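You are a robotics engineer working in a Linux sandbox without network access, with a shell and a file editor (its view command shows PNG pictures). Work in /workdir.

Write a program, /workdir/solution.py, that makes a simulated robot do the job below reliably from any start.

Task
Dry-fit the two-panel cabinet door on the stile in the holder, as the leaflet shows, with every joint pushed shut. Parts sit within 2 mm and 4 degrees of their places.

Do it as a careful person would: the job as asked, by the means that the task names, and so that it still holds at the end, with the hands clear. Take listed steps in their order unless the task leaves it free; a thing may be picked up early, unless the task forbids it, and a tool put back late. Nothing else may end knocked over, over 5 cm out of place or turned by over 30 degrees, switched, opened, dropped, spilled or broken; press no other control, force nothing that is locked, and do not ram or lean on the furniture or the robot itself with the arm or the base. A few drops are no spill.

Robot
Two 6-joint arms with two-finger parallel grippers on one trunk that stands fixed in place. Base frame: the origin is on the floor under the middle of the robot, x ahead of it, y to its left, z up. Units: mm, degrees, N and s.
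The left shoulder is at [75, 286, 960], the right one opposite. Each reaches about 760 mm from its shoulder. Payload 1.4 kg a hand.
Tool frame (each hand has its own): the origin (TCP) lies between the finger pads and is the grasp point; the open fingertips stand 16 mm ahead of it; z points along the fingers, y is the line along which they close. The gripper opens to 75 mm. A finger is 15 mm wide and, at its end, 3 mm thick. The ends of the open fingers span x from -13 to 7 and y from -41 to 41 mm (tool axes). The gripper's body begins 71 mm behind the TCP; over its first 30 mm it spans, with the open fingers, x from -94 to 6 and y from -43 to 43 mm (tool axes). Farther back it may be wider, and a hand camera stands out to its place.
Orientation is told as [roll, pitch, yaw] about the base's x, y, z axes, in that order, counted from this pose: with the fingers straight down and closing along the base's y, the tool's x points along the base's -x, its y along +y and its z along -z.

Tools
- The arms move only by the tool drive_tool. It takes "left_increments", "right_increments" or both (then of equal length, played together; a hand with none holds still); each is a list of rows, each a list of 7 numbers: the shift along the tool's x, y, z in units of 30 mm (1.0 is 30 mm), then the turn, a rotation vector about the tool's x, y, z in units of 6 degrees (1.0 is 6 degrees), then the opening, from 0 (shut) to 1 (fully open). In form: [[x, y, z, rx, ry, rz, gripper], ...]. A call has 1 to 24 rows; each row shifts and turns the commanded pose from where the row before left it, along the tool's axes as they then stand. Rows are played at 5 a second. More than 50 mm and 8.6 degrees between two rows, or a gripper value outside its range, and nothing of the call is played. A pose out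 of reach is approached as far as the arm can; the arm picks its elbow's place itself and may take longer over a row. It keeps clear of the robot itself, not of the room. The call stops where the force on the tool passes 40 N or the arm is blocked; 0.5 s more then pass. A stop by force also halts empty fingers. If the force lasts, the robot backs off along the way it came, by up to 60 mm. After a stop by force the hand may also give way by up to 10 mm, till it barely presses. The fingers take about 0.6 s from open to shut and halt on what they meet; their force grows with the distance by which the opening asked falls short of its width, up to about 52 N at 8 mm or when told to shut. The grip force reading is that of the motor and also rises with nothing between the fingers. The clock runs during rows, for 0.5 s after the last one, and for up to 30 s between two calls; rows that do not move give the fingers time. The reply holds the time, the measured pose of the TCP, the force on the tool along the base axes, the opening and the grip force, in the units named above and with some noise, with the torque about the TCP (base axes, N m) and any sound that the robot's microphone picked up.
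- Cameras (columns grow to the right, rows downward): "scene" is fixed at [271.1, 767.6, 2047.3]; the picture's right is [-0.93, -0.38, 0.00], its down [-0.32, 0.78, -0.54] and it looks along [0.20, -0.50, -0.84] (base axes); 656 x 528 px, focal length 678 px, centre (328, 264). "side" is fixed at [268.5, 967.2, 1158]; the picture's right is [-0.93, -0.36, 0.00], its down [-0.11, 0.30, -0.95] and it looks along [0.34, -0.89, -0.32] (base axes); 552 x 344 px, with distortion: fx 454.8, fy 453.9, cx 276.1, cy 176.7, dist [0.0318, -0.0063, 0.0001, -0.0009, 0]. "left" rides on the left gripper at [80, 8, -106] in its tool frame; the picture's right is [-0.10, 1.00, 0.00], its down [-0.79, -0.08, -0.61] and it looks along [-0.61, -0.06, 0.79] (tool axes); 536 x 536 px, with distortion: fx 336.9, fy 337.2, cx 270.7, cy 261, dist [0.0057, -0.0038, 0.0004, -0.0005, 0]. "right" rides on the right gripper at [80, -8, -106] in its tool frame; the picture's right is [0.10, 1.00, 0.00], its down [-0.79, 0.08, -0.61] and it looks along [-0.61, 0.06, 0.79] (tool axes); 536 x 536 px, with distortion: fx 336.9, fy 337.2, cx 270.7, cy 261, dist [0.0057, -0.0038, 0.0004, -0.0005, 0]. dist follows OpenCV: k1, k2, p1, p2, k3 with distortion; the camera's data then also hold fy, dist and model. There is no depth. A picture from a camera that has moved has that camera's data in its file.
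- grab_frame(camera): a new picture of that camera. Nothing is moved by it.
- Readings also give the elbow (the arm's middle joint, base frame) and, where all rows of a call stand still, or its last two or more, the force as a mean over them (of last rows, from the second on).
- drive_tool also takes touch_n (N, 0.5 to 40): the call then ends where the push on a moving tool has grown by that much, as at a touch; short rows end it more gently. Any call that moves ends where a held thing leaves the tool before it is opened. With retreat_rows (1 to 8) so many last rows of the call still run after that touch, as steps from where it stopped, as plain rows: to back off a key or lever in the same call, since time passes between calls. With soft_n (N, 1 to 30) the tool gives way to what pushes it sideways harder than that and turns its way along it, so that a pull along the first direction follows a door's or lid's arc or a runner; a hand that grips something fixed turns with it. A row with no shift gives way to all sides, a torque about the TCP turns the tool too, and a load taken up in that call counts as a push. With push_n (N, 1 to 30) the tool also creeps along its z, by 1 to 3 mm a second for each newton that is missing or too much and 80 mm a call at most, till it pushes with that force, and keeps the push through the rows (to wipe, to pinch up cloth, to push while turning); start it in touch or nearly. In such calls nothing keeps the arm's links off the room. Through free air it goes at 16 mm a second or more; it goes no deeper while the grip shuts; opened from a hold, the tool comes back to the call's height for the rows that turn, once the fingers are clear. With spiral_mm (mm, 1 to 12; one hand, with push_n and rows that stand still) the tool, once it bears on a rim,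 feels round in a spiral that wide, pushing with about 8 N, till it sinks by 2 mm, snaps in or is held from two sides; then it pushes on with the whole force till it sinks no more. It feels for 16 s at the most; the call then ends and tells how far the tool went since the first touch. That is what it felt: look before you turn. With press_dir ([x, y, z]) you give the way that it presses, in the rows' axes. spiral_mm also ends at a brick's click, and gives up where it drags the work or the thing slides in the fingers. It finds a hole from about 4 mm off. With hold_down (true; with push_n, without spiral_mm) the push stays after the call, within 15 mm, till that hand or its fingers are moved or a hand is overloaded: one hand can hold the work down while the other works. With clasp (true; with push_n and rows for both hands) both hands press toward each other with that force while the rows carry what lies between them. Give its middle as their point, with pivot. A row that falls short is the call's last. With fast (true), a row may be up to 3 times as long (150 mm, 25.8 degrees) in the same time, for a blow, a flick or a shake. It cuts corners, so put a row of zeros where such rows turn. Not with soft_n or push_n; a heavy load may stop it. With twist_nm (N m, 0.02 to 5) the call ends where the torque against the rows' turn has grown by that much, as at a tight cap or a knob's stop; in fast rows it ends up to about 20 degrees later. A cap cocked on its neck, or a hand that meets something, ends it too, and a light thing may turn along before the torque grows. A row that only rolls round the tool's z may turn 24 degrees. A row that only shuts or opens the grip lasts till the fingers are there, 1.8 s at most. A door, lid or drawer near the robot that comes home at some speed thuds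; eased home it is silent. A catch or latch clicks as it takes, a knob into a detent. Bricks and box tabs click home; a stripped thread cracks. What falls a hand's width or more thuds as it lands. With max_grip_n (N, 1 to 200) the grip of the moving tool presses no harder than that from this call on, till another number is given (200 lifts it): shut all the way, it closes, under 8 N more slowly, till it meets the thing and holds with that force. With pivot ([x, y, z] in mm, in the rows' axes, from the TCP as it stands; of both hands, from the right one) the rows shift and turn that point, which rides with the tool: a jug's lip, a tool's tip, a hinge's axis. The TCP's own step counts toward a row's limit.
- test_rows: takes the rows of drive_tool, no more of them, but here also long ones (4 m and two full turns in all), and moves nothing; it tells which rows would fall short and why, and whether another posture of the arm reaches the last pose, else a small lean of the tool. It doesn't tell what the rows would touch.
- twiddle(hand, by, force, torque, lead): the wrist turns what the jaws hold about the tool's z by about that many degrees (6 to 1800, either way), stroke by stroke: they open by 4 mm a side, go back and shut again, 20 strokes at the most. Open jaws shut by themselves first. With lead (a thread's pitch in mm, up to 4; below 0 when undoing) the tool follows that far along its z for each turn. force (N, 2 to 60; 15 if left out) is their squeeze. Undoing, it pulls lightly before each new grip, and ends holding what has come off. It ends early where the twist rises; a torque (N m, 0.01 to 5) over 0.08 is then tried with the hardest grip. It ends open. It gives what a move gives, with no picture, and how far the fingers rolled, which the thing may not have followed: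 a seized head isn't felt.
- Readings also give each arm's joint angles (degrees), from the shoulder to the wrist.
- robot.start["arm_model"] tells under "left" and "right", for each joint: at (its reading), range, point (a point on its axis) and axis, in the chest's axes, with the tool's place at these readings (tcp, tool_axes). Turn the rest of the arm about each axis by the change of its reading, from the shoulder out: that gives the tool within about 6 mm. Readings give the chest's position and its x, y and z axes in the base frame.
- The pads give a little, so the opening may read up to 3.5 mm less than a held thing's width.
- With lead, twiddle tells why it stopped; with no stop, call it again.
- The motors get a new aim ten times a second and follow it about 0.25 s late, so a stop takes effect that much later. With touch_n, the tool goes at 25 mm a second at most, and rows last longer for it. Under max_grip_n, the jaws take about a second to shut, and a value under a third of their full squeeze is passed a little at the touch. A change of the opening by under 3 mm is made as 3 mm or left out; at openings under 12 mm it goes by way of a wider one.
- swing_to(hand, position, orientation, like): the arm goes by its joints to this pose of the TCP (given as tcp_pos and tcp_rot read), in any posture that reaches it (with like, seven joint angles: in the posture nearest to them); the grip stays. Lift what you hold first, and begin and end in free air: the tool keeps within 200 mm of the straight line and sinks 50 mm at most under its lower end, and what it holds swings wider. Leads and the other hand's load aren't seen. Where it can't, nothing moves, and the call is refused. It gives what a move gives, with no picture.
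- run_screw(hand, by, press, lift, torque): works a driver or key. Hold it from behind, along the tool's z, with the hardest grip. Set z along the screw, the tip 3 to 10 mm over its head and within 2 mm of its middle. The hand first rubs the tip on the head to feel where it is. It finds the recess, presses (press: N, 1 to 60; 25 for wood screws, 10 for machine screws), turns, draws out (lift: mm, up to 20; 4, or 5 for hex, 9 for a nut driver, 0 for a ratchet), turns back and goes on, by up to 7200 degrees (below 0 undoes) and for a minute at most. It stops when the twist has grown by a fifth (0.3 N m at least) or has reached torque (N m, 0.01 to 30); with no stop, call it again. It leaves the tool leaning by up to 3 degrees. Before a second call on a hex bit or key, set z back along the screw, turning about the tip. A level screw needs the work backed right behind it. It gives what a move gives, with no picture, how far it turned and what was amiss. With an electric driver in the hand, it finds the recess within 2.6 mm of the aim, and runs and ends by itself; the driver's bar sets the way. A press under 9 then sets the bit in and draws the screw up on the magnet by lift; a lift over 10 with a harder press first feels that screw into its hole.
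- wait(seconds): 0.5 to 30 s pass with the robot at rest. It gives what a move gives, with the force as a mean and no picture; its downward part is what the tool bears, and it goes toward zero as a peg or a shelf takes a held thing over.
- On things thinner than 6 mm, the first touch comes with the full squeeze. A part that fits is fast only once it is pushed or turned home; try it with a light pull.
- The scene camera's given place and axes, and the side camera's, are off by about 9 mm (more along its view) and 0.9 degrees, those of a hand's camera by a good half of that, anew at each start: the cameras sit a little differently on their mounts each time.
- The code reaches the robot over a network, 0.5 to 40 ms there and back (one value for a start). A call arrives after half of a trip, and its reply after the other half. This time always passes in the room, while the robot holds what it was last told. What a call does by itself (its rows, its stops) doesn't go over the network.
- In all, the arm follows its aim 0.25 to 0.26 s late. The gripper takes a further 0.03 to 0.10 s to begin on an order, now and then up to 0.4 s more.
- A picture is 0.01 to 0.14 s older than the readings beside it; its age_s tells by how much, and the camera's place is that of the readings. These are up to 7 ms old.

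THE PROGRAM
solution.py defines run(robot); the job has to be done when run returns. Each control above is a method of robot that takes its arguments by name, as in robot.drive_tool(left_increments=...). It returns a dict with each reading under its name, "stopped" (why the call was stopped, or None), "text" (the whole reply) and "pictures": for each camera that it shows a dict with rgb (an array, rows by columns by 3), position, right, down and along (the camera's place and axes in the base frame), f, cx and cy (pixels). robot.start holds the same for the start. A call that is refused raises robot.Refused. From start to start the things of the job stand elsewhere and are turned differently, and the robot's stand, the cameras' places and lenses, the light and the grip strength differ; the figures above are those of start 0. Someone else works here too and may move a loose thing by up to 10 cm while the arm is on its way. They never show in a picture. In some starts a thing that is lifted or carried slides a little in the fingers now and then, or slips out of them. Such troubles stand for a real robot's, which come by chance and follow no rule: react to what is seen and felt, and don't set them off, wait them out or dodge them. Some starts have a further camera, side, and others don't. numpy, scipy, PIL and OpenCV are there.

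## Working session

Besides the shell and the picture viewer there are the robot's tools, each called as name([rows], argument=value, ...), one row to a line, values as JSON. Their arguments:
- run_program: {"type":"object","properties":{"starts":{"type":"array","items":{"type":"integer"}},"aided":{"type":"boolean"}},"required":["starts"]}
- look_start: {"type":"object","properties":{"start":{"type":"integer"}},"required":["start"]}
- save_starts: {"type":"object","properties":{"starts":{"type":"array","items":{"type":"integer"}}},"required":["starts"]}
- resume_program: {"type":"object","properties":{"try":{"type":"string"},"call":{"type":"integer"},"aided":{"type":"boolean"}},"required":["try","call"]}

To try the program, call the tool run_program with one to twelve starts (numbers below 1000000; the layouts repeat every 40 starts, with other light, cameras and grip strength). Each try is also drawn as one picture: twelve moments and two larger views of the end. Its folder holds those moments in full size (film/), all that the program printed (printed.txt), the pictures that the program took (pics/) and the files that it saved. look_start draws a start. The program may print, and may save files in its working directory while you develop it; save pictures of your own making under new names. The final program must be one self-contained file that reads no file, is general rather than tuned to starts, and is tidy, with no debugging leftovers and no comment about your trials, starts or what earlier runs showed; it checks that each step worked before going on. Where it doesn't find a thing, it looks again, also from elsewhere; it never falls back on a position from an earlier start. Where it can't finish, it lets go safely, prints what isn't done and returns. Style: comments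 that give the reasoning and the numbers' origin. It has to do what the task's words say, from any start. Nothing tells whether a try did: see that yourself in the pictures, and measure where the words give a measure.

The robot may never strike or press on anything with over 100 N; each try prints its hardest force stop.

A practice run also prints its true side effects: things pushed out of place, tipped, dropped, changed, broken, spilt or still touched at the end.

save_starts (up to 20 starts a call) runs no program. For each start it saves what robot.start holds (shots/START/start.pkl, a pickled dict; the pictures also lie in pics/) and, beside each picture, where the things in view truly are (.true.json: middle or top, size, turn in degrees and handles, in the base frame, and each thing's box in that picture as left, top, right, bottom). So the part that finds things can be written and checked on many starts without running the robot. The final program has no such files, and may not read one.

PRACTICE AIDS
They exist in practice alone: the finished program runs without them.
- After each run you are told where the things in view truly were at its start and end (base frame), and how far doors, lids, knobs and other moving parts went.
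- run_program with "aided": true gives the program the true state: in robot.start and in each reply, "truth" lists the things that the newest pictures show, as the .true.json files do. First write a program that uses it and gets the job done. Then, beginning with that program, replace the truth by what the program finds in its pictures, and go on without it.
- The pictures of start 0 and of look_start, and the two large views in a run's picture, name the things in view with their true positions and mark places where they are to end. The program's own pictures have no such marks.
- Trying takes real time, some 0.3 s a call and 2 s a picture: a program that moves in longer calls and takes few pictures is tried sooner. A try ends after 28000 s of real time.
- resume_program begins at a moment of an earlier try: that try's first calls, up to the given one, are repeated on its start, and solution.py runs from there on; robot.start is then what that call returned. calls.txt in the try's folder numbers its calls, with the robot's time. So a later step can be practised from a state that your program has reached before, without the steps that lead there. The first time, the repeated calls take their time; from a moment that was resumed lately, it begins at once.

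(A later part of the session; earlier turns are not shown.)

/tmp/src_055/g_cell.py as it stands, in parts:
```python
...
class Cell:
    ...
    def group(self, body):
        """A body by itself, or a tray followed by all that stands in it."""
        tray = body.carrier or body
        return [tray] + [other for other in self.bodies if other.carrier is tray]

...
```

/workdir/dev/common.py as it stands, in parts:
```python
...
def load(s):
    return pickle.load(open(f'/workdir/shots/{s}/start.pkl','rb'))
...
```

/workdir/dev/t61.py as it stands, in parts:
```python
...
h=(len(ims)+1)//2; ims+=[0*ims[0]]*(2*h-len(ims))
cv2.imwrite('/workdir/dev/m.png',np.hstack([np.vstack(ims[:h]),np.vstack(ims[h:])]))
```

```bash
cd /workdir; cat src/k_finding.py
```

```text
# ---------------------------------------------------------------------------
# Finding things anywhere on the bench
# ---------------------------------------------------------------------------

BENCH = np.array([(-275, -640), (400, 640)])        # the bench top, measured from the holder
WORKTOP = np.array([(-275, -620), (270, 620)])      # that part of it where an arm can get at things
REACHED = np.array([(-175, -250), (175, 250)])      # where a holder can be, measured from MIDDLE
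SURE, LIKELY = 0.55, 0.38                           # true finds have a merit of 0.5 to 0.9
MOUNTING = np.array([9, 9, 15, 0.9, 0.9, 0.9])      # how far the scene camera is off its data
GROOVE_SHADE = 0.85                                 # grooves show darker than this, grain lighter
PLAIN_TO_SEE = 0.06                                 # less contrast than this tells nothing
UNKNOWN = 0.35                                      # the share of any colour where nothing is seen


def ramp(value, low, high):
    return np.clip((value - low) / (high - low), 0, 1)


def materials(view, centre):
    """How much each pixel looks like each material. The grey bench sets the white balance."""
    rgb = cv2.GaussianBlur(view.rgb.astype(np.float32), (0, 0), 1.0) + 1
    spots = np.column_stack(grid(range(-200, 300, 10), range(-560, 561, 10), [TABLE])) + (*centre, 0)
    u, v = view.project(spots[view.shows(spots)]).astype(int).T
    samples = rgb[v, u][np.argsort(rgb[v, u].sum(1))]
    clipped = ramp(rgb.max(2), 225, 250)                # overexposed wood turns white
    rgb /= np.median(samples[len(samples) // 10:len(samples) * 6 // 10], axis=0)
    light, (r, g, b) = rgb.mean(2), np.moveaxis(rgb / rgb.sum(2, keepdims=True), 2, 0)
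    # Against the bench, r - b is 0.06 to 0.2 for wood and over 0.26 for the stained panels.
    orange, red = ramp(r - b, 0.21, 0.27), ramp(r - g, 0.32, 0.4)
    wood = ramp(r - b + 0.05 * clipped, 0.035, 0.075) * (1 - orange)
    return {"wood": wood * ramp(light, 1.1, 1.9),
            "beech": ramp(r - b + 0.05 * clipped, 0.06, 0.1) * ramp(light, 1.3, 2.0),
            "brown": wood * (1 - ramp(light, 1.9, 2.4)), "orange": orange * (1 - red),
            "white": (1 - ramp(r - b, 0.1, 0.16)) * ramp(light, 1.6, 2.4)}


def sample(view, image, points):
    """The image's values where the points are seen (... x n x 3)."""
    uv = view.project(points.astype(np.float32)).astype(np.float32).reshape(-1, points.shape[-2], 2)
    values = [cv2.remap(image, uv[at:at + 30000], None, cv2.INTER_NEAREST, borderValue=UNKNOWN)
              for at in range(0, len(uv), 30000)]
    return np.concatenate(values).reshape(points.shape[:-1])


def carried(group, motion):
    """Copies of a group of bodies, moved; the first carries the others."""
    copies = [copy.copy(body) for body in group]
    for body in copies:
        body.T, body.carrier = motion @ body.T, None if body is copies[0] else copies[0]
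    return copies


def surface(body):
    """Points spread over a body's top, or over its face if it is a sheet."""
    points = np.column_stack(grid(*[np.linspace(-0.75, 0.75, 3 + int(h / 60)) * h
                                    for h in body.shape.half])) + body.shape.middle
    if body.shape is LEAFLET:
        points[:, 1] = 0.57 * points[:, 2] - 96
    points = apply(body.T, points)
    if body.shape is not LEAFLET and body.carrier is None:
        axis = np.abs(body.T[2, :3]).argmax()
        up = body.T[:3, axis] * np.sign(body.T[2, axis])
        points += np.outer((apply(body.T, body.shape.hulls[0]) @ up).max() - points @ up, up)
    elif body.carrier:
        points = points[points[:, 2] > points[:, 2].mean() + 1]
    return np.unique(points.round(), axis=0)


class Search:
    """Looks through one picture. What known bodies cover counts neither for nor against a find."""

    def __init__(self, cell, view):
        self.cell, self.view = cell, view
        self.colours = materials(view, cell.centre)

    def uncovered(self, but=()):
        covered = np.zeros(self.view.rgb.shape[:2], np.uint8)
        for body in self.cell.bodies + self.view.screens:
            for hull in body.shape.hulls if body not in but else ():
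                points = apply(body.T, hull)
                if (apply(inv(self.view.T), points)[:, 2] > 5).all():
                    cv2.fillConvexPoly(covered, cv2.convexHull(
                        self.view.project(points).round().astype(np.int32)), 1)
        return {name: np.where(covered, UNKNOWN, image) for name, image in self.colours.items()}

    def filling(self, colours, group, places):
        """How well the bodies' own colours fill them, with the group shifted to each place."""
        return np.mean([sample(self.view, colours[body.shape.colour], surface(body) + places[:, None])
                        .mean(1) for body in group], 0)

    def guesses(self, colours, group, count):
        """The likeliest places for a group: its colours lie inside its outline, and not outside."""
        view, found, kept = copy.copy(self.view), [], []
        view.screens, size = [], norm(group[0].shape.half[:2] if group[0].shape is LEAFLET
                                      else group[0].shape.half)
        step = np.clip(size / 12, 3, 12)
        area = self.cell.centre + {HOLDER: REACHED, LEAFLET: BENCH}.get(group[0].shape, WORKTOP)
        places = np.column_stack(grid(*(np.arange(*ends, step) for ends in area.T), [0]))
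        middle = sample(view, cv2.dilate(colours[group[-1].shape.colour], np.ones((9, 9))),
                        (places + group[0].T[:3, 3] + Z * group[0].shape.middle[2])[:, None])
        places = places[(middle[:, 0] >= UNKNOWN) | (len(group) > 1)]
        eye, sight = view.T[:3, 3], view.T[:3, 2]
        ahead = (eye + sight * (TABLE - eye[2]) / min(sight[2], -0.3)) * (1, 1, 0)
        lopsided = norm(sum(body.T[:2, 3] for body in group)) > 12      # a tray that is partly empty
        for yaw in np.arange(-180, 180 * lopsided, min(step / size / DEG, 15)) if len(places) else ():
            turned = carried(group, pose(rz(yaw)))
            filled = self.filling(colours, turned, places)
            index = np.argsort(-filled)[:1500]
            near, score = places[index], filled[index] / 2
            probe = carried(turned, shift(*ahead))
            for body in probe:
                edges = Edges(view, body, probe)
                index = np.flatnonzero(edges.outline)
                index = index[::len(index) // 36 + 1]
                for sign in (1, -1) if len(index) else ():
                    points = edges.P[index] - ahead - sign * 0.75 * step * unit(edges.rate[index])
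                    score += sign / len(probe) * sample(view, colours[body.shape.colour],
                                                        points + near[:, None]).mean(1)
            found += [(score[i], *near[i, :2], yaw) for i in np.argsort(-score)[:60]]
        for _, x, y, yaw in sorted(found, reverse=True):
            if len(kept) < count and all(np.hypot(x - a, y - b) + abs(np.sin((yaw - c) * DEG)) * size
                                         > 2 * step for a, b, c in kept):
                kept.append((x, y, yaw))
                yield carried(group, pose(rz(yaw), (x, y, 0)))

    def likeness(self, colours, group):
        """Near 1 if a group's colours fill it and, for a loose part, do not go on past its ends."""
        lead, spill = group[0], 0
        if isinstance(lead, Part):
            line = np.outer((8, 14, 20, 26) + lead.shape.half.max(), EYE[lead.shape.half.argmax()])
            spill = sample(self.view, colours[lead.shape.colour], apply(lead.T, [line, -line])).mean(1)
        return np.sqrt(self.filling(colours, group, 0 * EYE)[0]) * (1 - ramp(np.max(spill), 0.6, 1) / 3)

    def merit(self, group, colours, mm=6):
        """Fits a group to the picture; near 1 if all its edges and its colours are there."""
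        lead = group[0]
        # Until the holder is found, the camera's own error goes into the bench's height and tilt.
        level = [mm / 6, 0.3, 0.3] if self.cell.holder else [12, 1.5, 1.5]
        freedom = Freedom(group, pose(EYE, lead.T[:3, 3]),
                          [mm, mm, *level, min(mm, 9) / norm(lead.shape.half) / DEG])
        scene = list(dict.fromkeys(self.cell.bodies + group))
        share, length = Fit([self.view], group, scene, [freedom], mm).support()
        return share * length / (length + 2) * self.likeness(colours, group)

    def gone(self, group):
        """Whether a group should show in the picture, and does not."""
        points, eye = surface(group[0]), self.view.T[:3, 3]
        others = [body for body in self.cell.bodies if body not in group] + self.view.screens
        if (self.view.shows(points) & (first_hit(eye, points, others) > 1)).mean() < 0.6:
            return False
        before = [body.T for body in group]
        merit = self.merit(group, self.uncovered(group), 5 if group[0].examined else 12)
        moved = norm(before[0][:3, 3] - group[0].T[:3, 3])
        if merit < 0.5 or moved > 4: say('still', group[0].name, '%.2f' % merit, moved.round())
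        if group[0].examined and moved < 8:     # what the hands' cameras told is more exact
            for body, T in zip(group, before):
                body.T = T
        else:
            group[0].examined = False
        return merit < 0.75 * LIKELY

    def best(self, group):
        """The merit of the group's likeliest place, in any of its stances, and a copy of it there."""
        colours, cell = self.uncovered(), self.cell
        lead = group[0]
        rivals = [(self.merit(guess, colours, max(6, norm(lead.shape.half) / 12)), guess)
                  for stance in stances(group, cell.setbacks > 0)
                  for guess in self.guesses(colours, stance, 4 if cell.holder else 12)]
        rivals = [(merit, guess) for merit, guess in rivals if not overlaps(core(guess[0]), cell.bodies)]
        if isinstance(lead, Part):
            rivals = [(merit, guess) for merit, guess in rivals
                      if abs(at_rest(cell, guess[0]) - guess[0].T)[2, 3] < 7]
        # A part may also be in the seat that is next to be filled, or have dropped back into its tray.
        places = [(seat.T, None) for seat in cell.open_seats()[:1] if seat.kind.shape is lead.shape]
        if isinstance(lead, Part) and lead.home and lead.home[0] in cell.bodies:
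            places.append((lead.home[0].T @ lead.home[1], lead.home[0]))
        for T, tray in places:
            guess = [Body(lead.name, lead.shape, T, tray)]
            if not overlaps(core(guess[0]), [body for body in cell.bodies if body.shape is lead.shape]):
                rivals.append((self.merit(guess, self.uncovered([tray, cell.holder]), 1.5), guess))
        # A find that a close look has not borne out is trusted less the next time.
        rivals = [(merit - 0.12 * sum(name == lead.name and norm(place - guess[0].T[:3, 3]) < 30
                                      for name, place in cell.mirages), guess)
                  for merit, guess in rivals]
        merit, found = max(rivals, key=lambda rival: rival[0], default=(0, None))
        say('find', group[0].name, '%.2f' % merit, found and log6(found[0].T))
        return merit, found


def find(cell, group, pictures, allowance=0.0):
    """Goes through the pictures until one shows the group for sure; else the best find must do.

    Returns the view in which it was found, or None.
    """
    best, found, view = LIKELY - allowance, [], None
    for search in pictures:
        merit, guess = search.best(group)
        if merit > best:
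            best, found, view = merit, guess, search.view
        if best > SURE - allowance:
            break
    if found:
        for body, twin in zip(group, found):
            body.T = twin.T
        group[0].carrier = found[0].carrier
        cell.bodies += group
        cell.missing[:] = [other for other in cell.missing if other[0] is not group[0]]
    return view


def stances(group, upset):
    """The ways in which a group can rest, each placed at the origin.

    A stile may also be on the holder's plate or on its blocks and, once something has been upset,
    lean against a tray.
    """
    lead = group[0]
    if not isinstance(lead, Part):
        return [carried(group, shift(z=lead.T[2, 3]) @ inv(lead.T))]
    ways = [(rx(90), 0), (EYE, 0)]
    if lead.shape is STILE:
        ways += [(rx(90), PLATE), (EYE, PLATE), (rx(90), PLATE + BLOCKS)]
        ways += [(rx(38), 0), (rx(-38), 0)] * upset
    elif lead.shape is not PANEL:
        ways += [(ry(90), 0)]
    return [[Body(lead.name, lead.shape, pose(R, Z * (TABLE + up + np.abs(R[2]) @ lead.shape.half)))]
            for R, up in ways]


def core(body):
    axis = body.shape.half.argmax()
    return apply(body.T, body.shape.middle
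                 + np.outer(np.linspace(-0.8, 0.8, 20), EYE[axis] * body.shape.half))


def at_rest(cell, body):
    """The body's pose when it is set down on the bench, or on the holder if it is over that."""
    along, across, _ = np.abs(apply(inv(cell.holder.T), core(body))).T
    height = TABLE + PLATE * ((along < HOLDER.half[0]) & (across < HOLDER.half[1])).any()
    if abs(body.T[2, 1]) > 0.7 and ((np.abs(along - 110) < 30) & (across < 34)).any():
        height += BLOCKS                # lying flat, it does not fit between them
    return shift(z=height + np.abs(body.T[2, :3]) @ body.shape.half - body.T[2, 3]) @ body.T


def scene_view(cell):
    """A picture from the scene camera, which is first set right against what is well known."""
    for arm in cell.arms:
        cell.park(arm)
    view = cell.picture("scene")
    known = [body for body in cell.bodies if (body.carrier or body).examined]
    share = 1.0 if cell.scene is None else 0.5
    view.T = view.T if cell.scene is None else cell.scene
    if known:
        fit = Fit([view], known, cell.bodies, [Freedom([view], view.T, share * MOUNTING)], 25 * share)
        if fit.support()[0] < 0.4:
            fit.place(0 * fit.x)
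        cell.scene = view.T
    return view


def searches(cell):
    """One picture after the other: the hands' cameras look where the scene camera is not enough."""
    yield Search(cell, scene_view(cell))
    for x, y in ((110, 0), (-90, 0), (-90, 300), (200, 300), (-90, -330), (150, -330)):
        arm = cell.right if y < 0 else cell.left
        with contextlib.suppress(Setback):
            cell.park(arm.other)
            calibrate(cell, arm)
            points = (*cell.centre, TABLE) + corners((x - 90, y - 130, 0), (x + 90, y + 130, 0))
            cell.watch(arm, points, dips=(40, 52, 64), ranges=(340, 420, 500))
            views = [cell.view(arm)]
            if cell.holder:
                cell.look([arm], views=views)
            yield Search(cell, views[0])


def survey(cell):
    """Checks that everything is still where it was, searches for what is not, and examines that."""
    def needed(group):
        return group[-1].shape not in (BLOCK, STAND) or group[0] in cell.displaced

    def size(body):
        return norm(body.shape.half)

    for _ in range(3):
        pictures, = itertools.tee(searches(cell), 1)    # each copy of this begins at the first one
        first = next(copy.copy(pictures))
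        for body in cell.leaders():
            if not (body.jammed and body.examined) and first.gone(cell.group(body)):
                cell.lose(body)
        # Big things come first, as a small one may look like a piece of a big one.
        for group in sorted(cell.missing, key=lambda group: -size(group[0])):
            find(cell, group, copy.copy(pictures) if needed(group) else [first])
        for arm in cell.arms:
            calibrate(cell, arm)
        for body in sorted(cell.leaders(), key=lambda body: body.T[1, 3]):
            if not body.examined and body.shape is not LEAFLET:
                examine(cell, body)
        lacking = [group[0] for group in cell.missing if needed(group)]
        if not lacking:
            return
    # What is lacking may have been taken for a smaller part, or may have shoved a tray aside.
    for body in cell.leaders():
        if not isinstance(body, Part):
            body.examined = False
        elif size(body) < max(map(size, lacking)):
            cell.lose(body)
    del cell.mirages[::2]
    raise Setback("not found: " + ", ".join(body.name for body in lacking))


def find_holder(cell):
    """All else is measured from the holder, so an error in its place does no harm."""
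    cell.holder, cell.scene, cell.bodies = None, None, []
    holder = Body("holder", HOLDER, shift(z=TABLE + 34.5))
    view = find(cell, [holder], searches(cell), 0.05)
    if not view:
        raise Setback("the holder is not found")
    # It stands level on the bench; that it seems not to is the camera's error.
    level = pose(rz(log6(holder.T)[5]), (*holder.T[:2, 3], TABLE + 34.5))
    view.T, holder.T = level @ inv(holder.T) @ view.T, level
    Fit([view], [holder], [holder], [on_bench(holder, 30, 3), Freedom([view], view.T, MOUNTING)], 6)
    cell.holder, cell.seats, holder.examined = holder, seats(holder), True
    cell.mirages.append((holder.name, holder.T[:3, 3]))


def calibrate(cell, arm):
    """Learns where the arm's camera and fingers truly are, from five views of the holder."""
    postures = []
    if not arm.mounted:
        cell.park(arm.other)
        cell.find_fingers(arm)
    while cell.holder and len(arm.sightings) < 5:
        cell.park(arm.other)
        if len(postures) == 10:
            raise Setback(f"the {arm.name} camera does not find the holder")
        cell.watch(arm, apply(cell.holder.T, np.outer((-150, -50, 50, 150), X)), fresh=postures,
                   ranges=(190, 260, 340, 420))
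        postures.append(arm.q)
        cell.look([arm], [], 30 if arm.sightings else 70)


def groove_axes(part):
    """The way that a stile's or an end rail's groove runs, and the way that it faces."""
    return (X, Z) if part.shape is STILE else (Z, X)


def groove_contrast(cell, views, part):
    """Above zero if a part's only groove is on the face where it is thought to be, else below.

    A face's middle is compared with its rims, which works in the shade too, where edges fade.
    """
    half, total = part.shape.half, 0
    along, out = groove_axes(part)
    for view, side in itertools.product(views, (1, -1)):
        line = np.outer(np.linspace(-0.85, 0.85, 40), along * half) + side * out * half
        strips = apply(part.T, line + np.outer((-6.8, 6.8, -2, 0, 2), Y)[:, None])
        eye, (a, b) = view.T[:3, 3], view.project(strips[:2])
        seen = np.abs((unit(np.gradient(a, axis=0)) * (b - a)[:, ::-1]) @ (1, -1)) > 7     # pixels wide
        for strip, body in itertools.product(strips[:2], cell.bodies + view.screens):
            # What has been seen only from afar may hide more than it is thought to.
            doubt = 2 if body in view.screens or (body.carrier or body).examined else 8
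            seen &= first_hit(eye, strip, [body], -0.2 if body is part else doubt) > 1
            seen &= view.shows(strip)
        if seen.sum() > 10:
            light = np.median(sample(view, view.channels[..., 0], strips[:, seen]), 1)
            contrast = (GROOVE_SHADE - light[2:].min() / light[:2].mean()) * (light.max() > 40)
            # From over 45 degrees aside only a groove's wall shows, which may be lit like the face.
            sight = np.abs(apply(inv(part.T), eye))
            total += side * contrast * (contrast > 0 or (sight - half) @ out > sight[1])
            say('groove', part.name, side, seen.sum(), light, '%.2f' % (light[2:].min() / light[:2].mean()))
    return total


def rivals(cell, part):
    """All the ways in which a part that was seen from afar may truly lie, with their freedoms."""
    axis = part.shape.half.argmax()
    kinds = (NARROW_KIND, WIDE_KIND) if part.name == "rail" else (part.kind,)
    start = part.T
    for kind, roll in itertools.product(kinds, range(0, 360, 30)):
        rolled = start @ pose(turn(axis, roll))
        if roll < 180 or kind in (STILE_KIND, NARROW_KIND):
            part.kind, part.T = kind, rolled
            if roll % 90 == 0:
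                part.T = at_rest(cell, part)
                yield cell.resting(part, 5), 1.0
            # It may also be propped up on something, which is less likely.
            part.T = rolled
            yield Freedom([part], rolled, [5, 5, 5, *(3 + 6 * EYE[axis])]), 0.93


def examine(cell, body):
    """A close look from the side shows just how a thing lies, and which face has the grooves."""
    group, postures, single = cell.group(body), [], isinstance(body, Part)
    found, grooved = body.T[:3, 3], 0 * Z       # the way that the groove faces, summed over the views
    arms = sorted(cell.arms, key=lambda arm: -arm.side * (body.T[1, 3] - cell.holder.T[1, 3]))
    low = (24, 32) if single else (40, 52)
    for arm, dips in ((arms[0], low), (arms[1], low), (arms[0], (36, 48)), (arms[0], (44, 60))):
        cell.park(arm.other)
        try:
            cell.watch(arm, np.vstack([apply(b.T, b.shape.vertices) for b in group]), fresh=postures,
                       across=[body.T[:3, body.shape.half.argmax()] * single], dips=dips,
                       ranges=(220, 280, 350, 420))
        except Setback:
            continue
        postures.append(arm.q)
        views = [cell.view(arm)]
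        cell.look([arm], views=views)
        fit = Fit(views, group, cell.bodies, cell.loose(body, 12), 45)
        (share, length), clear = fit.support(), True
        if single:
            results = []
            for freedom, likelihood in rivals(cell, body):
                trial = Fit(views, group, cell.bodies, [freedom], 14)
                results.append((trial.evidence(group) * likelihood, trial.support(), body.kind, body.T))
            evidence, (share, length), body.kind, body.T = max(results, key=lambda result: result[0])
            margin = min(evidence - e for e, _, kind, T in results
                         if kind is not body.kind or abs(T[:3, 1] @ body.T[:3, 1]) < 0.77)
            clear = margin > 0.02 * evidence + 1
            say('   ', 'ev %.0f margin %.1f' % (evidence, margin), body.shape.half)
        search = Search(cell, views[0])
        likeness = search.likeness(search.uncovered(group), group)
        say('examine', body.name, arm.name, 'share %.2f/%d like %.2f' % (share, length, likeness), log6(body.T)); show(views, group, cell.bodies)
        # The dark trays' edges are faint; in front of a known body the colours tell little.
        if (share * likeness < (0.6 if single and share < 0.88 else 0.35 if single else 0.4)
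                or length < norm(body.shape.half) / 2
                or overlaps(core(body), [other for other in cell.bodies if other not in group])):
            fit.place(0 * fit.x)
            continue
        if single and body.kind.lopsided:
            out = body.T[:3, :3] @ groove_axes(body)[1]
            grooved = grooved + groove_contrast(cell, views, body) * out
            body.T = body.T if grooved @ out >= 0 else body.T @ TWIST
            body.groove_seen = abs(grooved @ out) > PLAIN_TO_SEE
            clear &= body.groove_seen or dips is not low
        if clear:
            body.examined = True
            return
    cell.mirages.append((body.name, found))
    cell.lose(body)
```

```bash
cd /workdir; cat src/g_cell.py
```

```text
# ---------------------------------------------------------------------------
# The work cell: what is known of the things, looking at them, and getting past them
# ---------------------------------------------------------------------------

SOFT = 0.5                              # less support than this: not seen where it was expected
GOOD = 0.68                             # with more support, no better place is looked for
ASKEW = 2.5                             # a rail that leans by more degrees has to be set upright
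MIDDLE = np.array([575.0, 0])           # of where a holder can be that both arms reach
# Where an arm waits: beside its shoulder or, if it would there hide the bench, farther back.
PARKS = np.array([(-85, 0, 88, 80, 90, 0), (-140, 40, 50, 80, 90, 0)], float)


def tipped(T, axis, angle, centre=None):
    """Tool poses turned about an axis through their pinch, or through another centre."""
    R = exp6(np.concatenate([0 * axis * angle, axis * angle], -1))[..., :3, :3]
    centre = apply(T, PINCH) if centre is None else centre
    return pose(R, centre - (R @ centre[..., None])[..., 0]) @ T


def squared(grasp):
    """The nearest grasp at which both pads lie flat on the part."""
    closing = grasp[:3, 1]
    axis = EYE[np.abs(closing).argmax()] * np.sign(closing[np.abs(closing).argmax()])
    grasp = tipped(grasp, unit(np.cross(closing, axis)), angle_between(closing, axis))
    return shift(*-axis * (axis @ grasp[:3, 3])) @ grasp


@functools.lru_cache(maxsize=8)
def zones(x, y, tall):
    """The room that the arms keep out of, for a holder at x and y."""
    # The robot's own trunk, other people's benches on both sides, odds and ends along the back.
    boxes = [((-150, -460, 0), (160, 460, 850)), ((x + 300, y - 650, 0), (x + 900, y + 650, 1500))] + [
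        ((x - 300, y + side * 650, 0), (x + 500, y + side * 1400, 930)) for side in (-1, 1)]
    if tall:    # the leaflet stands behind the holder; the panels' stand may be nearer
        boxes += [((x + near, y - 650, 0), (x + 300, y + 650, top))
                  for near, top in ((40, 1010), (-100, 890))]
    return [Body("zone", block_shape(2 * half), shift(*middle))
            for middle, half in (bounds(corners(*box)) for box in boxes)]


class Cell:
    def __init__(self, robot):
        self.robot, self.bodies = robot, []
        self.left, self.right = self.arms = [Arm(robot, name) for name in ("left", "right")]
        self.left.other, self.right.other = self.right, self.left
        self.rng = np.random.default_rng(1)
        self.holder, self.door = None, []       # door: the parts that are in their seats
        self.seats = []
        self.scene = None                       # the scene camera's pose, once known
        self.setbacks = 0                       # at the present step
        self.missing = kit()                    # groups of bodies whose place is not known
        self.mirages = []                       # names and places of finds that may have been false
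        self.displaced = {}                     # where things stood that have to be put back
        eye = np.array(robot.start["pictures"]["scene"]["position"], float)
        sights = unit(np.column_stack(grid(range(350, 801, 50), range(-550, 551, 50), [TABLE])) - eye)
        for arm in self.arms:
            balls = arm.balls(PARKS[0]) - eye
            hidden = (norm(balls) ** 2 - (sights @ balls.T) ** 2 < (ARM_RADII + 10) ** 2).any(1)
            arm.parked = PARKS[int(hidden.mean() > 0.02)]

    @property
    def centre(self):
        return self.holder.T[:2, 3] if self.holder else MIDDLE

    @property
    def fixed(self):
        return [self.holder, *self.door] if self.holder else []

    def group(self, body):
        """A body by itself, or a tray followed by all that stands in it."""
        tray = body.carrier or body
        return [tray] + [other for other in self.bodies if other.carrier is tray]

    def leaders(self):
        return [body for body in self.bodies if not body.carrier and body not in self.fixed]

    def lose(self, body):
        group = self.group(body)
        group[0].examined, group[0].jammed = False, 0
        for bodies in (self.bodies, self.door):
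            bodies[:] = [other for other in bodies if other not in group]
        self.missing.append(group)

    def open_seats(self):
        return [seat for seat in self.seats if seat.part not in self.door]

    def seat(self, seat, part, flip):
        """From now on the part counts as a piece of the door, with the axes of its seat."""
        seat.part, part.T, part.examined = part, seat.snap(part.T @ inv(flip)), True
        self.door.append(part)

    def hand_with(self, part):
        return next((arm for arm in self.arms if arm.held is part), None)

    # -- looking

    def picture(self, camera):
        view = View(self.robot.grab_frame(camera=camera)["pictures"][camera])
        view.screens = [arm.screen() for arm in self.arms]
        if camera == "scene":
            view.screens += TRUNK + self.left.link_screens() + self.right.link_screens()
        return view

    def view(self, arm):
        view = self.picture(arm.name)
        view.T = arm.tool() @ arm.mount
        return view

    def look(self, arms, freedoms=(), reach=12, views=None, least=SOFT, widths=(1,)):
        """Fits the hand cameras, and what the freedoms set free, to new pictures.

        While the fit is not good, the vital freedoms are widened by the next of the `widths`.
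        Nothing is changed unless their bodies were found, or are out of sight.
        """
        views = views or [self.view(arm) for arm in arms]
        freed = [body for freedom in freedoms for body in freedom.members]
        vital, trials = [freedom.members for freedom in freedoms if freedom.vital], []
        for width in widths:
            cameras = [Freedom([view] + [arm.held] * bool(arm.held), view.T, arm.camera_doubt())
                       for arm, view in zip(arms, views)]
            widened = [Freedom(f.members, f.frame, f.spread * (width if f.vital else 1))
                       for f in freedoms]
            fit = Fit(views, list(dict.fromkeys(self.fixed + freed)), self.bodies, widened + cameras,
                      reach * width ** 0.8)
            worst = min([fit.support()[0] * (fit.support()[1] > 8)] + [
                share for share, length in map(fit.support, vital) if length > 5])
            trials.append((fit.evidence(None) - 5 * np.log(width), worst, fit, fit.x, cameras))
            fit.place(0 * fit.x)
            if worst > GOOD:
                break
        _, worst, fit, x, cameras = max(trials, key=lambda trial: (trial[1] > least, trial[0]))
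        fit.found = worst > least
        if not fit.found:
            return fit
        fit.place(x)
        for arm, view, camera in zip(arms, views, cameras):
            share, length = fit.support(self.fixed, view)
            if share > 0.6 and length > 60:
                arm.learn(view.T, fit.covariance(camera))
            arm.fix(view.T)
        for arm in self.arms:
            if arm.held:
                arm.grasp = inv(arm.held.T) @ arm.tool() if arm.held in freed else arm.grasp
        return fit

    def locate(self, arms, freedoms, reach=12, least=SOFT):
        """A look that has to succeed."""
        fit = self.look(arms, freedoms, reach, None, least, (1, 2, 4))
        if not fit.found:
            raise Setback(f"the {freedoms[0].members[0].name} is not where it should be")
        return fit.views

    def resting(self, body, mm):
        """A loose thing can slide on the bench; so can a tray, with all that stands in it."""
        group = self.group(body)
        return Freedom(group, pose(EYE, group[0].T[:3, 3]), [mm, mm, 0.4, 0.3, 0.3, mm / 3])

    def loose(self, body, mm):
        """As above; besides, a part in a tray has 1.5 mm of play, and leans by up to 6 degrees."""
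        return [self.resting(body, mm)] + [
            Freedom([part], part.T @ shift(z=8 - part.shape.half[2]),
                    [1, 0.4, 0.3, min(mm / 2, 4), 0.3, 0.3], vital=part is body)
            for part in self.group(body)[1:] if part is body or part.shape is PANEL]

    def lean(self, rail):
        """Of a rail on its tenon, in degrees toward the robot."""
        return log6(inv(self.door[0].T) @ rail.part.T @ inv(rail.offset))[3]

    def set_lean(self, rail, lean):
        rail.part.T = self.door[0].T @ about(22.5 * Z, rx(lean)) @ rail.offset

    def rocking(self):
        """The freedoms of the door so far, once the play in it is set back to its middle.

        It has about 1 mm along the holder. The rails right themselves, unless the panels' weight
        keeps them leaning.
        """
        seated = [seat for seat in self.seats if seat.part in self.door]
        rails = [seat for seat in seated if seat.part.name == "rail"]
        offsets = [inv(seat.T) @ seat.snap(seat.part.T) for seat in seated]
        offsets[0] = offsets[0] @ shift(np.clip((inv(self.holder.T) @ self.door[0].T)[0, 3], -1.2, 1.2))
        leans = {rail: self.lean(rail) for rail in rails if abs(self.lean(rail)) > ASKEW}
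        for seat, offset in zip(seated, offsets):
            seat.part.T = seat.T @ offset
            if seat in leans:
                self.set_lean(seat, leans[seat])
        freedoms = [Freedom(list(self.door), self.holder.T @ shift(z=-22.5),
                            [0.6, 0.25, 0.3, 0.4, 0.1, 0.08], vital=False)]
        groups = [[seat.part for seat in seated if seat is rail or seat.rails == [rail]]
                  for rail in rails] + [[seat.part] for seat in seated if len(seat.rails) > 1]
        for group in groups:
            foot = self.door[0].T @ shift((inv(self.door[0].T) @ group[0].T)[0, 3], 0, 22.5)
            freedoms.append(Freedom(group, foot, [0.5, 0.3, 0, 1.0, 0, 35 / group[0].shape.half[0]],
                                    vital=False))
        if groups:
            freedoms.append(Freedom(sum(groups, []), self.door[0].T @ shift(z=22.5), [0, 0, 0, 2, 0, 0]))
        return freedoms

    @staticmethod
    def in_jaws(arm, mm=2.5, degrees=5.0):
        """A gripped part can slide along the pads and turn about the line of closing."""
        arm.grasp = squared(arm.grasp)
        arm.carry()
        return Freedom([arm.held], arm.tool() @ shift(*PINCH), [mm, 0.4, mm, 0.8, degrees, 0.8])

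    # -- getting about

    def obstacles(self, *but):
        """While something tall is missing, all the room that it might take up is kept out of."""
        tall = any(body.shape is LEAFLET or body.shape is PANEL and body.carrier
                   for group in self.missing for body in group)
        return [body for body in self.bodies if body not in but] + zones(*self.centre, tall)

    def gaps(self, arm, q, opening=None, but=()):
        """How far the arm, and what it holds, stays clear of all else in these postures."""
        balls, other = arm.balls(q, opening), arm.other.balls()
        things = self.obstacles(arm.held, *but)
        gap = np.minimum(body_gap(balls, ARM_RADII, things),
                         ball_gap(balls, ARM_RADII, other, ARM_RADII))
        if arm.held:
            kind = arm.held.kind
            part = apply(arm.tool(q) @ inv(arm.grasp), kind.balls)
            own = slice(len(HAND_BALLS), None)
            gap = np.minimum.reduce([
                gap, body_gap(part, kind.radii, things), ball_gap(part, kind.radii, other, ARM_RADII),
                ball_gap(part, kind.radii, balls[..., own, :], ARM_RADII[own])])
        return gap

    def route(self, arm, goal):
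        """The shortest clear way over a few likely stops; its legs are only checked when needed."""
        ends = np.array([arm.q, goal])
        tools, end_gaps = arm.tool(ends), self.gaps(arm, ends)

        def clear(q):
            # The soft arm strays by about 10 mm on the way; near the ends less room must do.
            away = norm(arm.tool(q)[:, None, :3, 3] - tools[:, :3, 3])
            needed = np.minimum((end_gaps - 2 + 0.25 * away).min(1), 20 if arm.sightings else 45)
            return self.gaps(arm, q) > needed

        stops = [shift(back, 0, up) @ tools @ shift(z=out) for back, up, out in
                 ((0, 50, 0), (0, 0, -60), (-40, 110, 0), (-90, 60, 0), (-90, 190, 0))]
        stops, leeway = arm.solve(np.vstack(stops))
        stops = stops[leeway > 2]
        for count in (0, 60, 200):
            share = self.rng.uniform(size=(count, 6))
            extra = ends[0] + share * (ends[1] - ends[0]) + self.rng.normal(size=(count, 6)) * 22
            nodes = np.clip(np.vstack([stops, extra - (0, 15, 0, 0, 0, 0)]), LOW + 4, HIGH - 4)
            nodes[:, 2] = np.maximum(nodes[:, 2], 22)
            nodes = np.vstack([ends, nodes[clear(nodes)]]) if len(nodes) else ends
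            length = norm((nodes[:, None] - nodes) * (8, 8, 6, 4, 3, 2)) + 30
            checked = set()
            for _ in range(150):
                total, before = dijkstra(length, indices=1, return_predecessors=True)
                if np.isinf(total[0]):
                    break
                way = [0]
                while way[-1] != 1:
                    way.append(before[way[-1]])
                for a, b in set(zip(way, way[1:])) - checked:
                    leg = np.linspace(nodes[a], nodes[b], int(length[a, b] / 18) + 2)[1:-1]
                    if not clear(leg).all():
                        length[a, b] = length[b, a] = np.inf
                        break
                    checked.add((a, b))
                else:
                    return list(nodes[way[1:]])
        raise NoWay(f"the {arm.name} arm finds no clear way")

    def travel(self, arm, T):
        arm.local = np.eye(4)
        arm.carry()
        goal, leeway = arm.solve(T)
        if leeway < -3:
            raise NoWay(f"the {arm.name} arm does not reach")
        arm.through(self.route(arm, np.clip(goal, LOW, HIGH)), 24 if arm.held else 32, free=True)

    def shut(self, arm):
        """Shuts an empty hand, where nothing can get between its fingers."""
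        if self.gaps(arm, arm.q, 0) < 4:
            self.park(arm)
        arm.jaws(0)
        if arm.width > 4:
            arm.jaws(arm.width + 16)
            raise Setback(f"something is between the {arm.name} fingers")

    def park(self, arm):
        if norm(arm.q - arm.parked) > 12:
            arm.local = np.eye(4)
            self.travel(arm, arm.tool(arm.parked))

    def watch(self, arm, points, avoid=(), across=(), fresh=(), dips=(8, 22, 36, 50, 65),
              ranges=(190, 260, 340)):
        """Takes the arm's camera to where it sees the points, off the other arm's postures `avoid`.

        A line of sight at right angles to the ways `across` is preferred, and a posture unlike the
        postures `fresh` and unlike those in which things went wrong.
        """
        middle = points.mean(0)
        heading, dip, spin, far = grid(range(-100, 101, 20), dips, range(-90, 91, 45), ranges)
        # The fingers fill the picture's lower half, so the points go 16 degrees above its middle.
        sight = rz(heading) @ ry(dip)
        upside_down = np.array([[0, 0, 1], [1, 0, 0], [0, 1, 0]])
        cameras = pose(sight @ upside_down @ rz(spin) @ rx(-16),
                       middle - far[:, None] * sight[..., 0])
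        q, leeway = arm.solve(cameras @ inv(arm.mount))
        cost = far / 200 + np.abs(spin) / 400 + norm(q - arm.q) / 400
        for way in across:
            cost += 1.5 * np.abs(sight[..., 0] @ way)
        for posture in [*fresh] * 3 + arm.mishaps:
            cost += np.exp(-(norm(q - posture) / 60) ** 2)
        index = np.flatnonzero(leeway > 10)
        index = index[self.gaps(arm, q[index]) > (22 if arm.sightings else 55)]
        other, screens = arm.other, [arm.other.screen()]
        walls = [body for body in self.fixed if not overlaps(points, [body])] + [
            body for body in self.bodies
            if body.shape is PANEL and body.carrier and not overlaps(points, [body], 3)]
        for posture in avoid:
            index = index[ball_gap(arm.balls(q[index]), ARM_RADII, *other.laden(posture, OPEN)) > 30]
            screens = [Body("hand", screens[0].shape, other.tool(posture))]
        local = apply(inv(cameras), points)
        slope = local[..., :2] / np.maximum(local[..., 2:], 1)
        seen = (np.abs(slope) < 0.72).all(2) & (slope[..., 1] < -0.05)
        index = index[np.argsort((cost - 5 * seen.mean(1))[index])][:120]
        for i in index:
            seen[i] &= first_hit(cameras[i, :3, 3], points, screens + walls) > 1
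        for i in index[np.argsort((cost - 5 * seen.mean(1))[index])][:15:3]:
            with contextlib.suppress(NoWay):
                return self.travel(arm, cameras[i] @ inv(arm.mount))
        raise NoWay(f"the {arm.name} arm finds no place to look from")

    def attend(self, arm, poses, points, swaying=False):
        """Brings the arm to the first of its poses, with the other hand watching from the side.

        Where something `swaying` has to be met, what counts most is to see across the door.
        Returns a function that sends the other hand to watch again, if it finds a way.
        """
        # The robot also keeps the aims of a hard push clear of the other arm.
        q, _ = arm.solve(np.array(poses))
        pushing = q[-1] + arm.lead(q[-1], -Z * min(35, LONGEST_LEAD / arm.give(q[-1])))
        sight = (poses[0] @ arm.mount)[:3, 2]
        watch = functools.partial(self.watch, arm.other, points, [pushing, (pushing + q[-1]) / 2, *q],
                                  across=[2 * X, sight / 2] if swaying else [sight])

        def watch_again(**wishes):
            with contextlib.suppress(NoWay):
                watch(**wishes)

        try:
            watch()
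            self.travel(arm, poses[0])
        except NoWay as e:
            say('NOWAY', e)
            with contextlib.suppress(NoWay):
                self.park(arm.other)
            self.travel(arm, poses[0])
            watch_again()
        return watch_again

    # -- the cameras on the hands

    def find_fingers(self, arm):
        """Locates the camera on its mount from the fingertips, seen dark against the wall."""
        for pitch, heading in ((78, -10), (88, -35), (70, 10), (95, 0)):
            self.travel(arm, pose(rz(heading * arm.side) @ ry(-pitch) @ DOWN,
                                  (450, 300 * arm.side, 1120)))
            mounts = []
            for opening in (45, OPEN):
                arm.jaws(opening)
                mounts.append(mount_from_tips(self.picture(arm.name), arm.side, opening))
            if np.abs(log6(inv(mounts[0]) @ mounts[1])).max() < 1.5:
                arm.mount, arm.mounted = mounts[1], True
                return
        raise Setback(f"the {arm.name} camera does not show its fingertips")


def mount_from_tips(view, side, width):
    """The camera's pose in the tool's frame that puts both fingertips where the picture has them."""
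    view.T = nominal = camera_mount(side)
    tips = np.array([(FINGERTIP + width / 2 * Y) * (1, sign, 1) for sign in (-1, 1)])
    seen = []
    for tip in tips:
        # A window round the tip, enlarged five times and turned so that the tip points up.
        at, beside = view.project(np.array([tip, tip + Y]))
        right = unit(beside - at)
        up = np.array([right[1], -right[0]])
        v, u = np.mgrid[-45:45:0.2, -45:45:0.2]
        where = (at + u[..., None] * right - v[..., None] * up).astype(np.float32)
        grey = cv2.remap(view.channels[..., 0], where, None, cv2.INTER_CUBIC)
        dark = grey < (np.percentile(grey, 3) + np.percentile(grey, 60)) / 2
        top = np.argmax(dark.any(1))
        seen.append(where[top, int(np.flatnonzero(dark[top:top + 7].any(0)).mean()) if dark.any()
                          else 0])

    def misses(x):
        view.T = nominal @ exp6([*x[:3], 0, 0, x[3]])
        return np.append((view.project(tips) - seen).ravel(), x[3] / 5)

    misses(least_squares(misses, np.zeros(4)).x)
    return view.T
```

```bash
cd /workdir; cat src/f_parts.py; head -c 1500 runs/055_start2034/calls.txt; ls runs/055_start2034/pics | head -20; ls runs/055_start2034/pics | grep -c scene.png
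```

```text
# ---------------------------------------------------------------------------
# The parts: how they can be gripped, and where they go
# ---------------------------------------------------------------------------

HALF_TURNS = [pose(R) for R in (EYE, rz(180), rx(180), ry(180))]
TWIST = HALF_TURNS[3]                   # takes the groove of a stile or end rail to its other side


def grips(closing, points, approaches, beyond, cost=0.0):
    """Tool poses that close along a part's axis, with the tips `beyond` mm past a point."""
    return [(pose(np.column_stack([np.cross(y, z), y, z]), p + (beyond - 16) * z), closing, cost)
            for p in np.array(points, float) for z in approaches
            for y in (EYE[closing], -EYE[closing])]


def fan(middle, axis, angles):
    return turn(axis, np.array(angles)) @ middle


class Kind:
    """`flips` leave the part the same; the grasps are given once and repeated for every flip."""

    def __init__(self, shape, weight, flips, grasps, lift=32):
        self.shape, self.weight, self.flips = shape, weight, np.array(flips)
        self.lift, self.lopsided = lift, len(flips) < 4
        radius = shape.half[1]
        x, z = grid(*[np.linspace(radius - h, h - radius, int(np.ceil(h / 9)) + 1)
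                      for h in shape.half[::2]])
        self.balls, self.radii = np.column_stack([x, 0 * x, z]), np.full(len(x), radius)
        rows = {tuple((flip @ T).round(1).ravel() + 0.0): (flip @ T, 2 * shape.half[axis], cost)
                for flip in HALF_TURNS for T, axis, cost in grasps}
        T, width, cost = map(np.array, zip(*rows.values()))
        palm = hand_centres(T, width)[:, ~FINGER_BALLS]
        free = box_gaps(palm, HAND_BALLS[~FINGER_BALLS, 3], np.eye(4), shape.half).min(1) > 5
        self.grasps = Grasps(T[free], width[free], cost[free], self.way_out(T[free]))

    def way_out(self, grasps):
        """How far a hand has to draw back from a grasp till even shut fingers are 12 mm clear."""
        steps = np.arange(24, 130, 6)
        fingers = hand_centres(grasps[..., None, :, :] @ shift(z=-steps), 0)[..., FINGER_BALLS, :]
        gaps = box_gaps(fingers, HAND_BALLS[FINGER_BALLS, 3], np.eye(4), self.shape.half).min(-1)
        return steps[(gaps > 12).argmax(-1)]

    def flip_between(self, a, b, within):
        """The flip that turns pose a into pose b, to within so many degrees, or None."""
        return next((flip for flip in self.flips if norm(log6(inv(a @ flip) @ b)[3:]) < within), None)


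class Grasps:
    def __init__(self, T, width, cost, back):
        self.T, self.width, self.cost, self.back = T, width, cost, back
        self.approach = np.maximum(back, 42)    # from this far back the part is looked at

    def __getitem__(self, index):
        return Grasps(self.T[index], self.width[index], self.cost[index], self.back[index])


def rail_grasps():
    """Across the width the fingers cross the grooves; along them they could slip in."""
    return (grips(0, [(0, 0, z) for z in (0, 22, 44)], fan(Y, 0, range(-60, 61, 15)), 5)
            + grips(1, [(0, 0, z) for z in (0, 25, 50)], fan(-Z, 1, range(0, 151, 30)), 3, 0.1))


def stile_grasps(*places):
    angles = range(-60, 61, 15)
    return [grasp for x in places for grasp in grips(1, [(x, 0, 8)], fan(-Z, 1, angles), 2, x / 150)
            + (grips(2, [(x, 0, 0)], fan(Y, 2, angles), 5, x / 150) if x else [])]


# Weights are those of pine, beech and plywood of these sizes.
TENON_KIND = Kind(TENON, 0.04, HALF_TURNS,
                  grips(0, [(0, 0, 10.5)], fan(-Z, 0, (0, 20, 35, 45, 52, 60, 70, 80, 90)), 6.5)
                  + grips(0, [(0, 0, 10.5)], fan(-Z, 0, (60, 75, 90, 105, 120)), 1.0, 1.0)
                  + grips(1, [(0, 0, 10.5)], fan(-Z, 1, (0, 25, 50, 75)), 4.5, 0.2))
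NARROW_KIND = Kind(NARROW_RAIL, 0.5, HALF_TURNS[::2], rail_grasps())
WIDE_KIND = Kind(WIDE_RAIL, 0.6, HALF_TURNS, rail_grasps())
STILE_KIND = Kind(STILE, 1.5, HALF_TURNS[:2], stile_grasps(0, 32, 60), 45)
PANEL_KIND = Kind(PANEL, 0.6, HALF_TURNS,
                  grips(1, [(x, 0, 60) for x in (0, 24, 48)], fan(-Z, 1, range(-60, 61, 20)), 3)
                  + grips(1, [(x, 0, z) for x in (48.5, 25) for z in (0, 30, 58)],
                          fan(-X, 1, (-60, -40, -20, -8, 0, 8, 20, 40, 60)), 3), 40)


class Part(Body):
    shape = property(lambda self: self.kind.shape)      # a closer look may change a rail's kind

    def __init__(self, name, kind, T=np.eye(4), carrier=None):
        self.name, self.kind, self.T, self.carrier, self.examined = name, kind, T, carrier, False
        self.home = carrier and (carrier, inv(carrier.T) @ T)       # its place in its tray
        self.groove_seen = False


def kit():
    """All that is to be found on the bench, in groups that move as one."""
    def tray(name, shape, part, kind, places):
        body = Body(name, shape, shift(z=TABLE + shape.half[2]))
        return [body] + [Part(part, kind, shift(x, y, TABLE + z), body) for x, y, z in places]

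    return [[Body("leaflet", LEAFLET, shift(z=TABLE))],
            tray("stand", STAND, "panel", PANEL_KIND, [(0, -28, 78), (0, 28, 78)]),
            tray("block", BLOCK, "tenon", TENON_KIND, zip(*grid((-32.5, 32.5), (-50, 0, 50), [25]))),
            *([Part(name, kind)] for name, kind in [("stile", STILE_KIND), ("rail", NARROW_KIND)] * 2
              + [("rail", WIDE_KIND)])]


def upward(T):
    """The pose, turned over about its x axis if need be so that its z axis points up."""
    return T if T[2, 2] > 0 else T @ HALF_TURNS[2]


class Seat:
    """A part's place on its base. It goes in straight down, and meets its mates `entry` mm above.

    Each of its `ways` is an angle by which the part may lean toward the robot (where the arm
    does not reach otherwise), a height at which the hand lets go, and the cost of that. `joints`
    are the places along it where it is a push fit, and `pushes` the forces that the grip passes
    on. A part for a long, blunt slot comes in tilted by `wedge` degrees, one edge first. The seat
    sways with its `rails`, which can lean by 7 degrees and swivel by 4 on their tenons.
    """

    def __init__(self, name, kind, base, offset, entry, ways, joints=(), pushes=(), wedge=0,
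                 rails=()):
        self.name, self.kind, self.base, self.offset = name, kind, base, offset
        self.entry, self.ways, self.joints = entry, ways, joints
        self.pushes, self.wedge, self.rails = pushes, wedge, rails
        self.part = None

    @property
    def upright(self):
        return (self.base.part if isinstance(self.base, Seat) else self.base).T @ self.offset

    @property
    def T(self):
        if not self.rails:
            return self.upright
        ideal, actual, weights = [], [], np.tile((5, 5, 1), len(self.rails))
        for rail in self.rails:
            groove = 19 * np.sign((inv(rail.offset) @ self.offset)[0, 3]) * (self.kind is PANEL_KIND)
            points = np.array([(-6, 0, 65), (6, 0, 65), (0, 0, -65)]) + groove * X
            ideal += [*apply(rail.upright, points)]
            actual += [*apply(rail.part.T, points) - rail.gaps(rail.part.T) * Z]
        a, b = (np.average(points, 0, weights) for points in (ideal, actual))
        R = Rotation.align_vectors(actual - b, ideal - a, weights)[0].as_matrix()
        return pose(R, b - R @ a) @ self.upright

    def flip(self, part):
        """How a part that is at least started into this seat is turned in it, or else None."""
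        misses, play = self.misses(part.T), (9 if self.wedge else 4, 4)
        # Of several joints, one may still be perched on its tenon.
        height = min(misses[:, 2].max(), misses[:, 2].mean() + 3 if len(self.joints) > 1 else np.inf)
        if part.kind is self.kind and not part.jammed and (np.abs(misses[:, :2]) < play).all() and (
                -4 < height < self.entry - 1):
            return self.kind.flip_between(self.T, part.T, 12)

    def snap(self, T):
        """The pose nearest to T that the seat allows: only height and a little tilt are free."""
        place, half = self.T, self.kind.shape.half
        if self.gaps(T).max() < 0.5:
            return place
        # The play is about half a millimetre at the mouth; a long part tilts by its joints' gaps.
        off = log6(inv(place) @ T)
        loose = 0.6 / max(self.entry - abs(off[2]), 8) / DEG
        tilt = np.clip(off[3:5], -loose, loose)
        tilt[1] = off[4] if half[0] > 50 else tilt[1]
        foot = Z * (8 - half[2]) * np.sign(place[2, 2])
        return place @ shift(z=off[2]) @ about(foot, rx(tilt[0]) @ ry(tilt[1]))

    def gaps(self, T):
        """How far each joint stands open; of a loose fit, how far each end stands proud."""
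        ends = self.kind.shape.half[0] * np.array([-1, 1])
        return np.interp(self.joints or ends, ends, self.misses(T)[:, 2])

    def misses(self, T):
        """How far each end of the lower edge of a part at T is off: along, across and up."""
        half = self.kind.shape.half
        off = inv(upward(self.T)) @ T
        ends = np.array([(s * half[0], 0, -half[2]) for s in (-1, 1)])
        return apply(off, ends * np.sign(np.diag(off)[:3])) - ends


def seats(holder):
    """The leaflet's six steps. A tenon goes in by half its length; the grooves are 8.6 mm deep."""
    def tenons(name, z, rails):
        return [Seat(f"{name} {place} tenon", TENON_KIND, stile, shift(x, 0, z), 19.5,
                     [(0, 0, 0), (0, 6, 0.8)], [0], (14, 22), rails=rails[i:i + 1])
                for i, (place, x) in enumerate(places)]

    places = list(zip(("left", "middle", "right"), MORTISES))
    # The slot's 0.8 mm of play take a stile that leans by less than 16 degrees; else it topples.
    stile = Seat("lower stile", STILE_KIND, holder, np.eye(4), 30, pushes=(4, 4, 5), wedge=8,
                 ways=[(0, 0, 0)] + [(sign * lean, hold, 0.3 + (lean / 10) ** 2) for sign in (1, -1)
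                                     for lean, hold in ((4, 21), (8, 23), (11, 24))])
    rails = [Seat(f"{place} rail", NARROW_KIND if x else WIDE_KIND, stile,
                  pose(rz(180 * (x > 0)), (x, 0, 87.5)), 19.5, [(0, 0, 0)], [0], (16, 26, 34))
             for place, x in places]
    # Once in its grooves a panel slides on by its own weight. A leaning one would bind in them, so
    # where the arm reaches no other way, it is only set into their mouth and stood up from there.
    ways = ([(0, hold, hold / 150) for hold in (20, 50, 80, 100)]
            + [(lean, 133, 1 + lean / 100 + (lean / 16) ** 3) for lean in (0, 3, 6, 10, 14, 18, 23, 28)])
    panels = [Seat(f"{place} panel", PANEL_KIND, stile, shift(x, 0, 86), 138.6, ways,
                   rails=rails[i:i + 2])
              for i, (place, x) in enumerate(zip(("left", "right"), BAYS))]
    # The panel farther to the side goes first, as the hand's camera then hangs into the other bay.
    panels.sort(key=lambda seat: -abs(apply(holder.T, seat.offset[:3, 3])[1]))
    top = Seat("upper stile", STILE_KIND, stile, pose(rx(180), (0, 0, 175)), 19.5,
               [(0, 0, 0), (0, 9, 0.2), (0, 14, 0.5), (0, 17, 0.9)], MORTISES, (16,), rails=rails)
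    return [stile, *tenons("lower", 22.5, []), *rails, *panels, *tenons("upper", 152.5, rails), top]
1 0.8 s swing_to
2 1.5 s swing_to
3 6.5 s drive_tool
4 10.4 s drive_tool
5 10.4 s grab_frame
6 11.7 s grab_frame
7 37.1 s drive_tool
8 38.4 s drive_tool
9 38.4 s grab_frame
10 39.7 s drive_tool
11 39.8 s grab_frame
12 43.3 s drive_tool
13 43.3 s grab_frame
14 47.7 s drive_tool
15 47.7 s grab_frame
16 53.3 s drive_tool
17 54.8 s drive_tool
18 54.8 s grab_frame
19 57.9 s drive_tool
20 58.0 s grab_frame
21 63.7 s drive_tool
22 64.4 s drive_tool
23 64.4 s grab_frame
24 70.0 s drive_tool
25 71.3 s drive_tool
26 76.0 s drive_tool
27 77.3 s drive_tool
28 77.3 s grab_frame
29 78.7 s drive_tool
30 78.7 s grab_frame
31 82.5 s drive_tool
32 82.6 s grab_frame
33 86.0 s drive_tool
34 86.0 s grab_frame
35 91.8 s drive_tool
36 92.5 s drive_tool
37 92.5 s grab_frame
38 96.2 s drive_tool
39 96.2 s grab_frame
40 98.7 s drive_tool
41 98.7 s grab_frame
42 101.8 s drive_tool
43 101.8 s grab_frame
44 106.4 s drive_tool
45 106.4 s grab_frame
46 109.5 s drive_tool
47 109.5 s grab_frame
48 115.9 s drive_tool
49 117.4 s drive_tool
50 122.9 s drive_tool
51 124.0 s drive_tool
52 124.0 s grab_frame
53 129.0 s drive_tool
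54 129.0 s grab_frame
55 132.2 s drive_tool
56 132.2 s grab_frame
57 135.9 s drive_tool
58 135.9 s grab_frame
59 141.8 s drive_tool
60 141.9 s grab_frame
61 145.1 s drive_tool
62 150.4 s drive_tool
63 152.9 s drive_tool
64 152.9 s grab_frame
65 154.6 s drive_tool
66 155.5 s drive_tool
67 155.5 s grab_frame
68 157.1 s drive_tool
69 158.0 s drive_tool
70 159.3 s drive_tool
71 161.6 s drive_000_left.json
000_left.png
000_right.json
000_right.png
000_scene.json
000_scene.png
000_side.json
000_side.png
006_scene.json
006_scene.png
007_scene.json
007_scene.png
011_left.json
011_left.png
013_left.json
013_left.png
016_left.json
016_left.png
018_left.json
018_left.png
15
```

```bash
cd /workdir; cat > dev/mo2.py <<'E'
import sys, glob, re, numpy as np, cv2
run, cam = sys.argv[1], sys.argv[2]
lo, hi = int(sys.argv[3]), int(sys.argv[4])
crop = [int(a) for a in sys.argv[5].split(',')] if len(sys.argv) > 5 and ',' in sys.argv[5] else None
cols = int(sys.argv[6]) if len(sys.argv) > 6 else 5
fs = sorted([(int(re.match(r'(\d+)', f.split('/')[-1]).group(1)), f) for f in glob.glob(f'runs/{run}/pics/*.png')])
fs = [(n, f) for n, f in fs if lo <= n <= hi and (cam == 'all' or any(c in f.split('/')[-1] for c in cam.split('+')))]
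W = 1600 // cols
ims = []
for n, f in fs[:cols * 6]:
    im = cv2.imread(f)
    if crop: im = im[crop[1]:crop[3], crop[0]:crop[2]]
    H = int(W * im.shape[0] / im.shape[1]) if crop else W
    im = cv2.resize(im, (W, H), interpolation=cv2.INTER_CUBIC if im.shape[1] < W else cv2.INTER_AREA)
    cv2.putText(im, f.split('/')[-1][:-4], (3, 16), 0, 0.55, (0, 255, 255), 2)
    ims.append(im)
while len(ims) % cols: ims.append(0 * ims[0])
cv2.imwrite('dev/m.png', np.vstack([np.hstack(ims[i:i + cols]) for i in range(0, len(ims), cols)]))
print([n for n, _ in fs])
E
python3 dev/mo2.py 055_start2035 scene 0 1110 ; python3 -c "
import json;print(json.load(open('/workdir/runs/055_start2035/pics/000_scene.json')))"
```

```text
[0, 6, 7, 86, 96, 159, 211, 250, 342, 462, 530, 550, 569, 627, 781, 813, 846, 880, 925, 957, 989, 1008, 1040, 1059, 1107]
{'position': [288.4, -796.5, 1496.5], 'right': [0.947, -0.3213, 0.0], 'down': [-0.2052, -0.6047, -0.7696], 'along': [0.2472, 0.7288, -0.6386], 'f': 583.2, 'cx': 328.0, 'cy': 264.0, 'age_s': 0.02}
```

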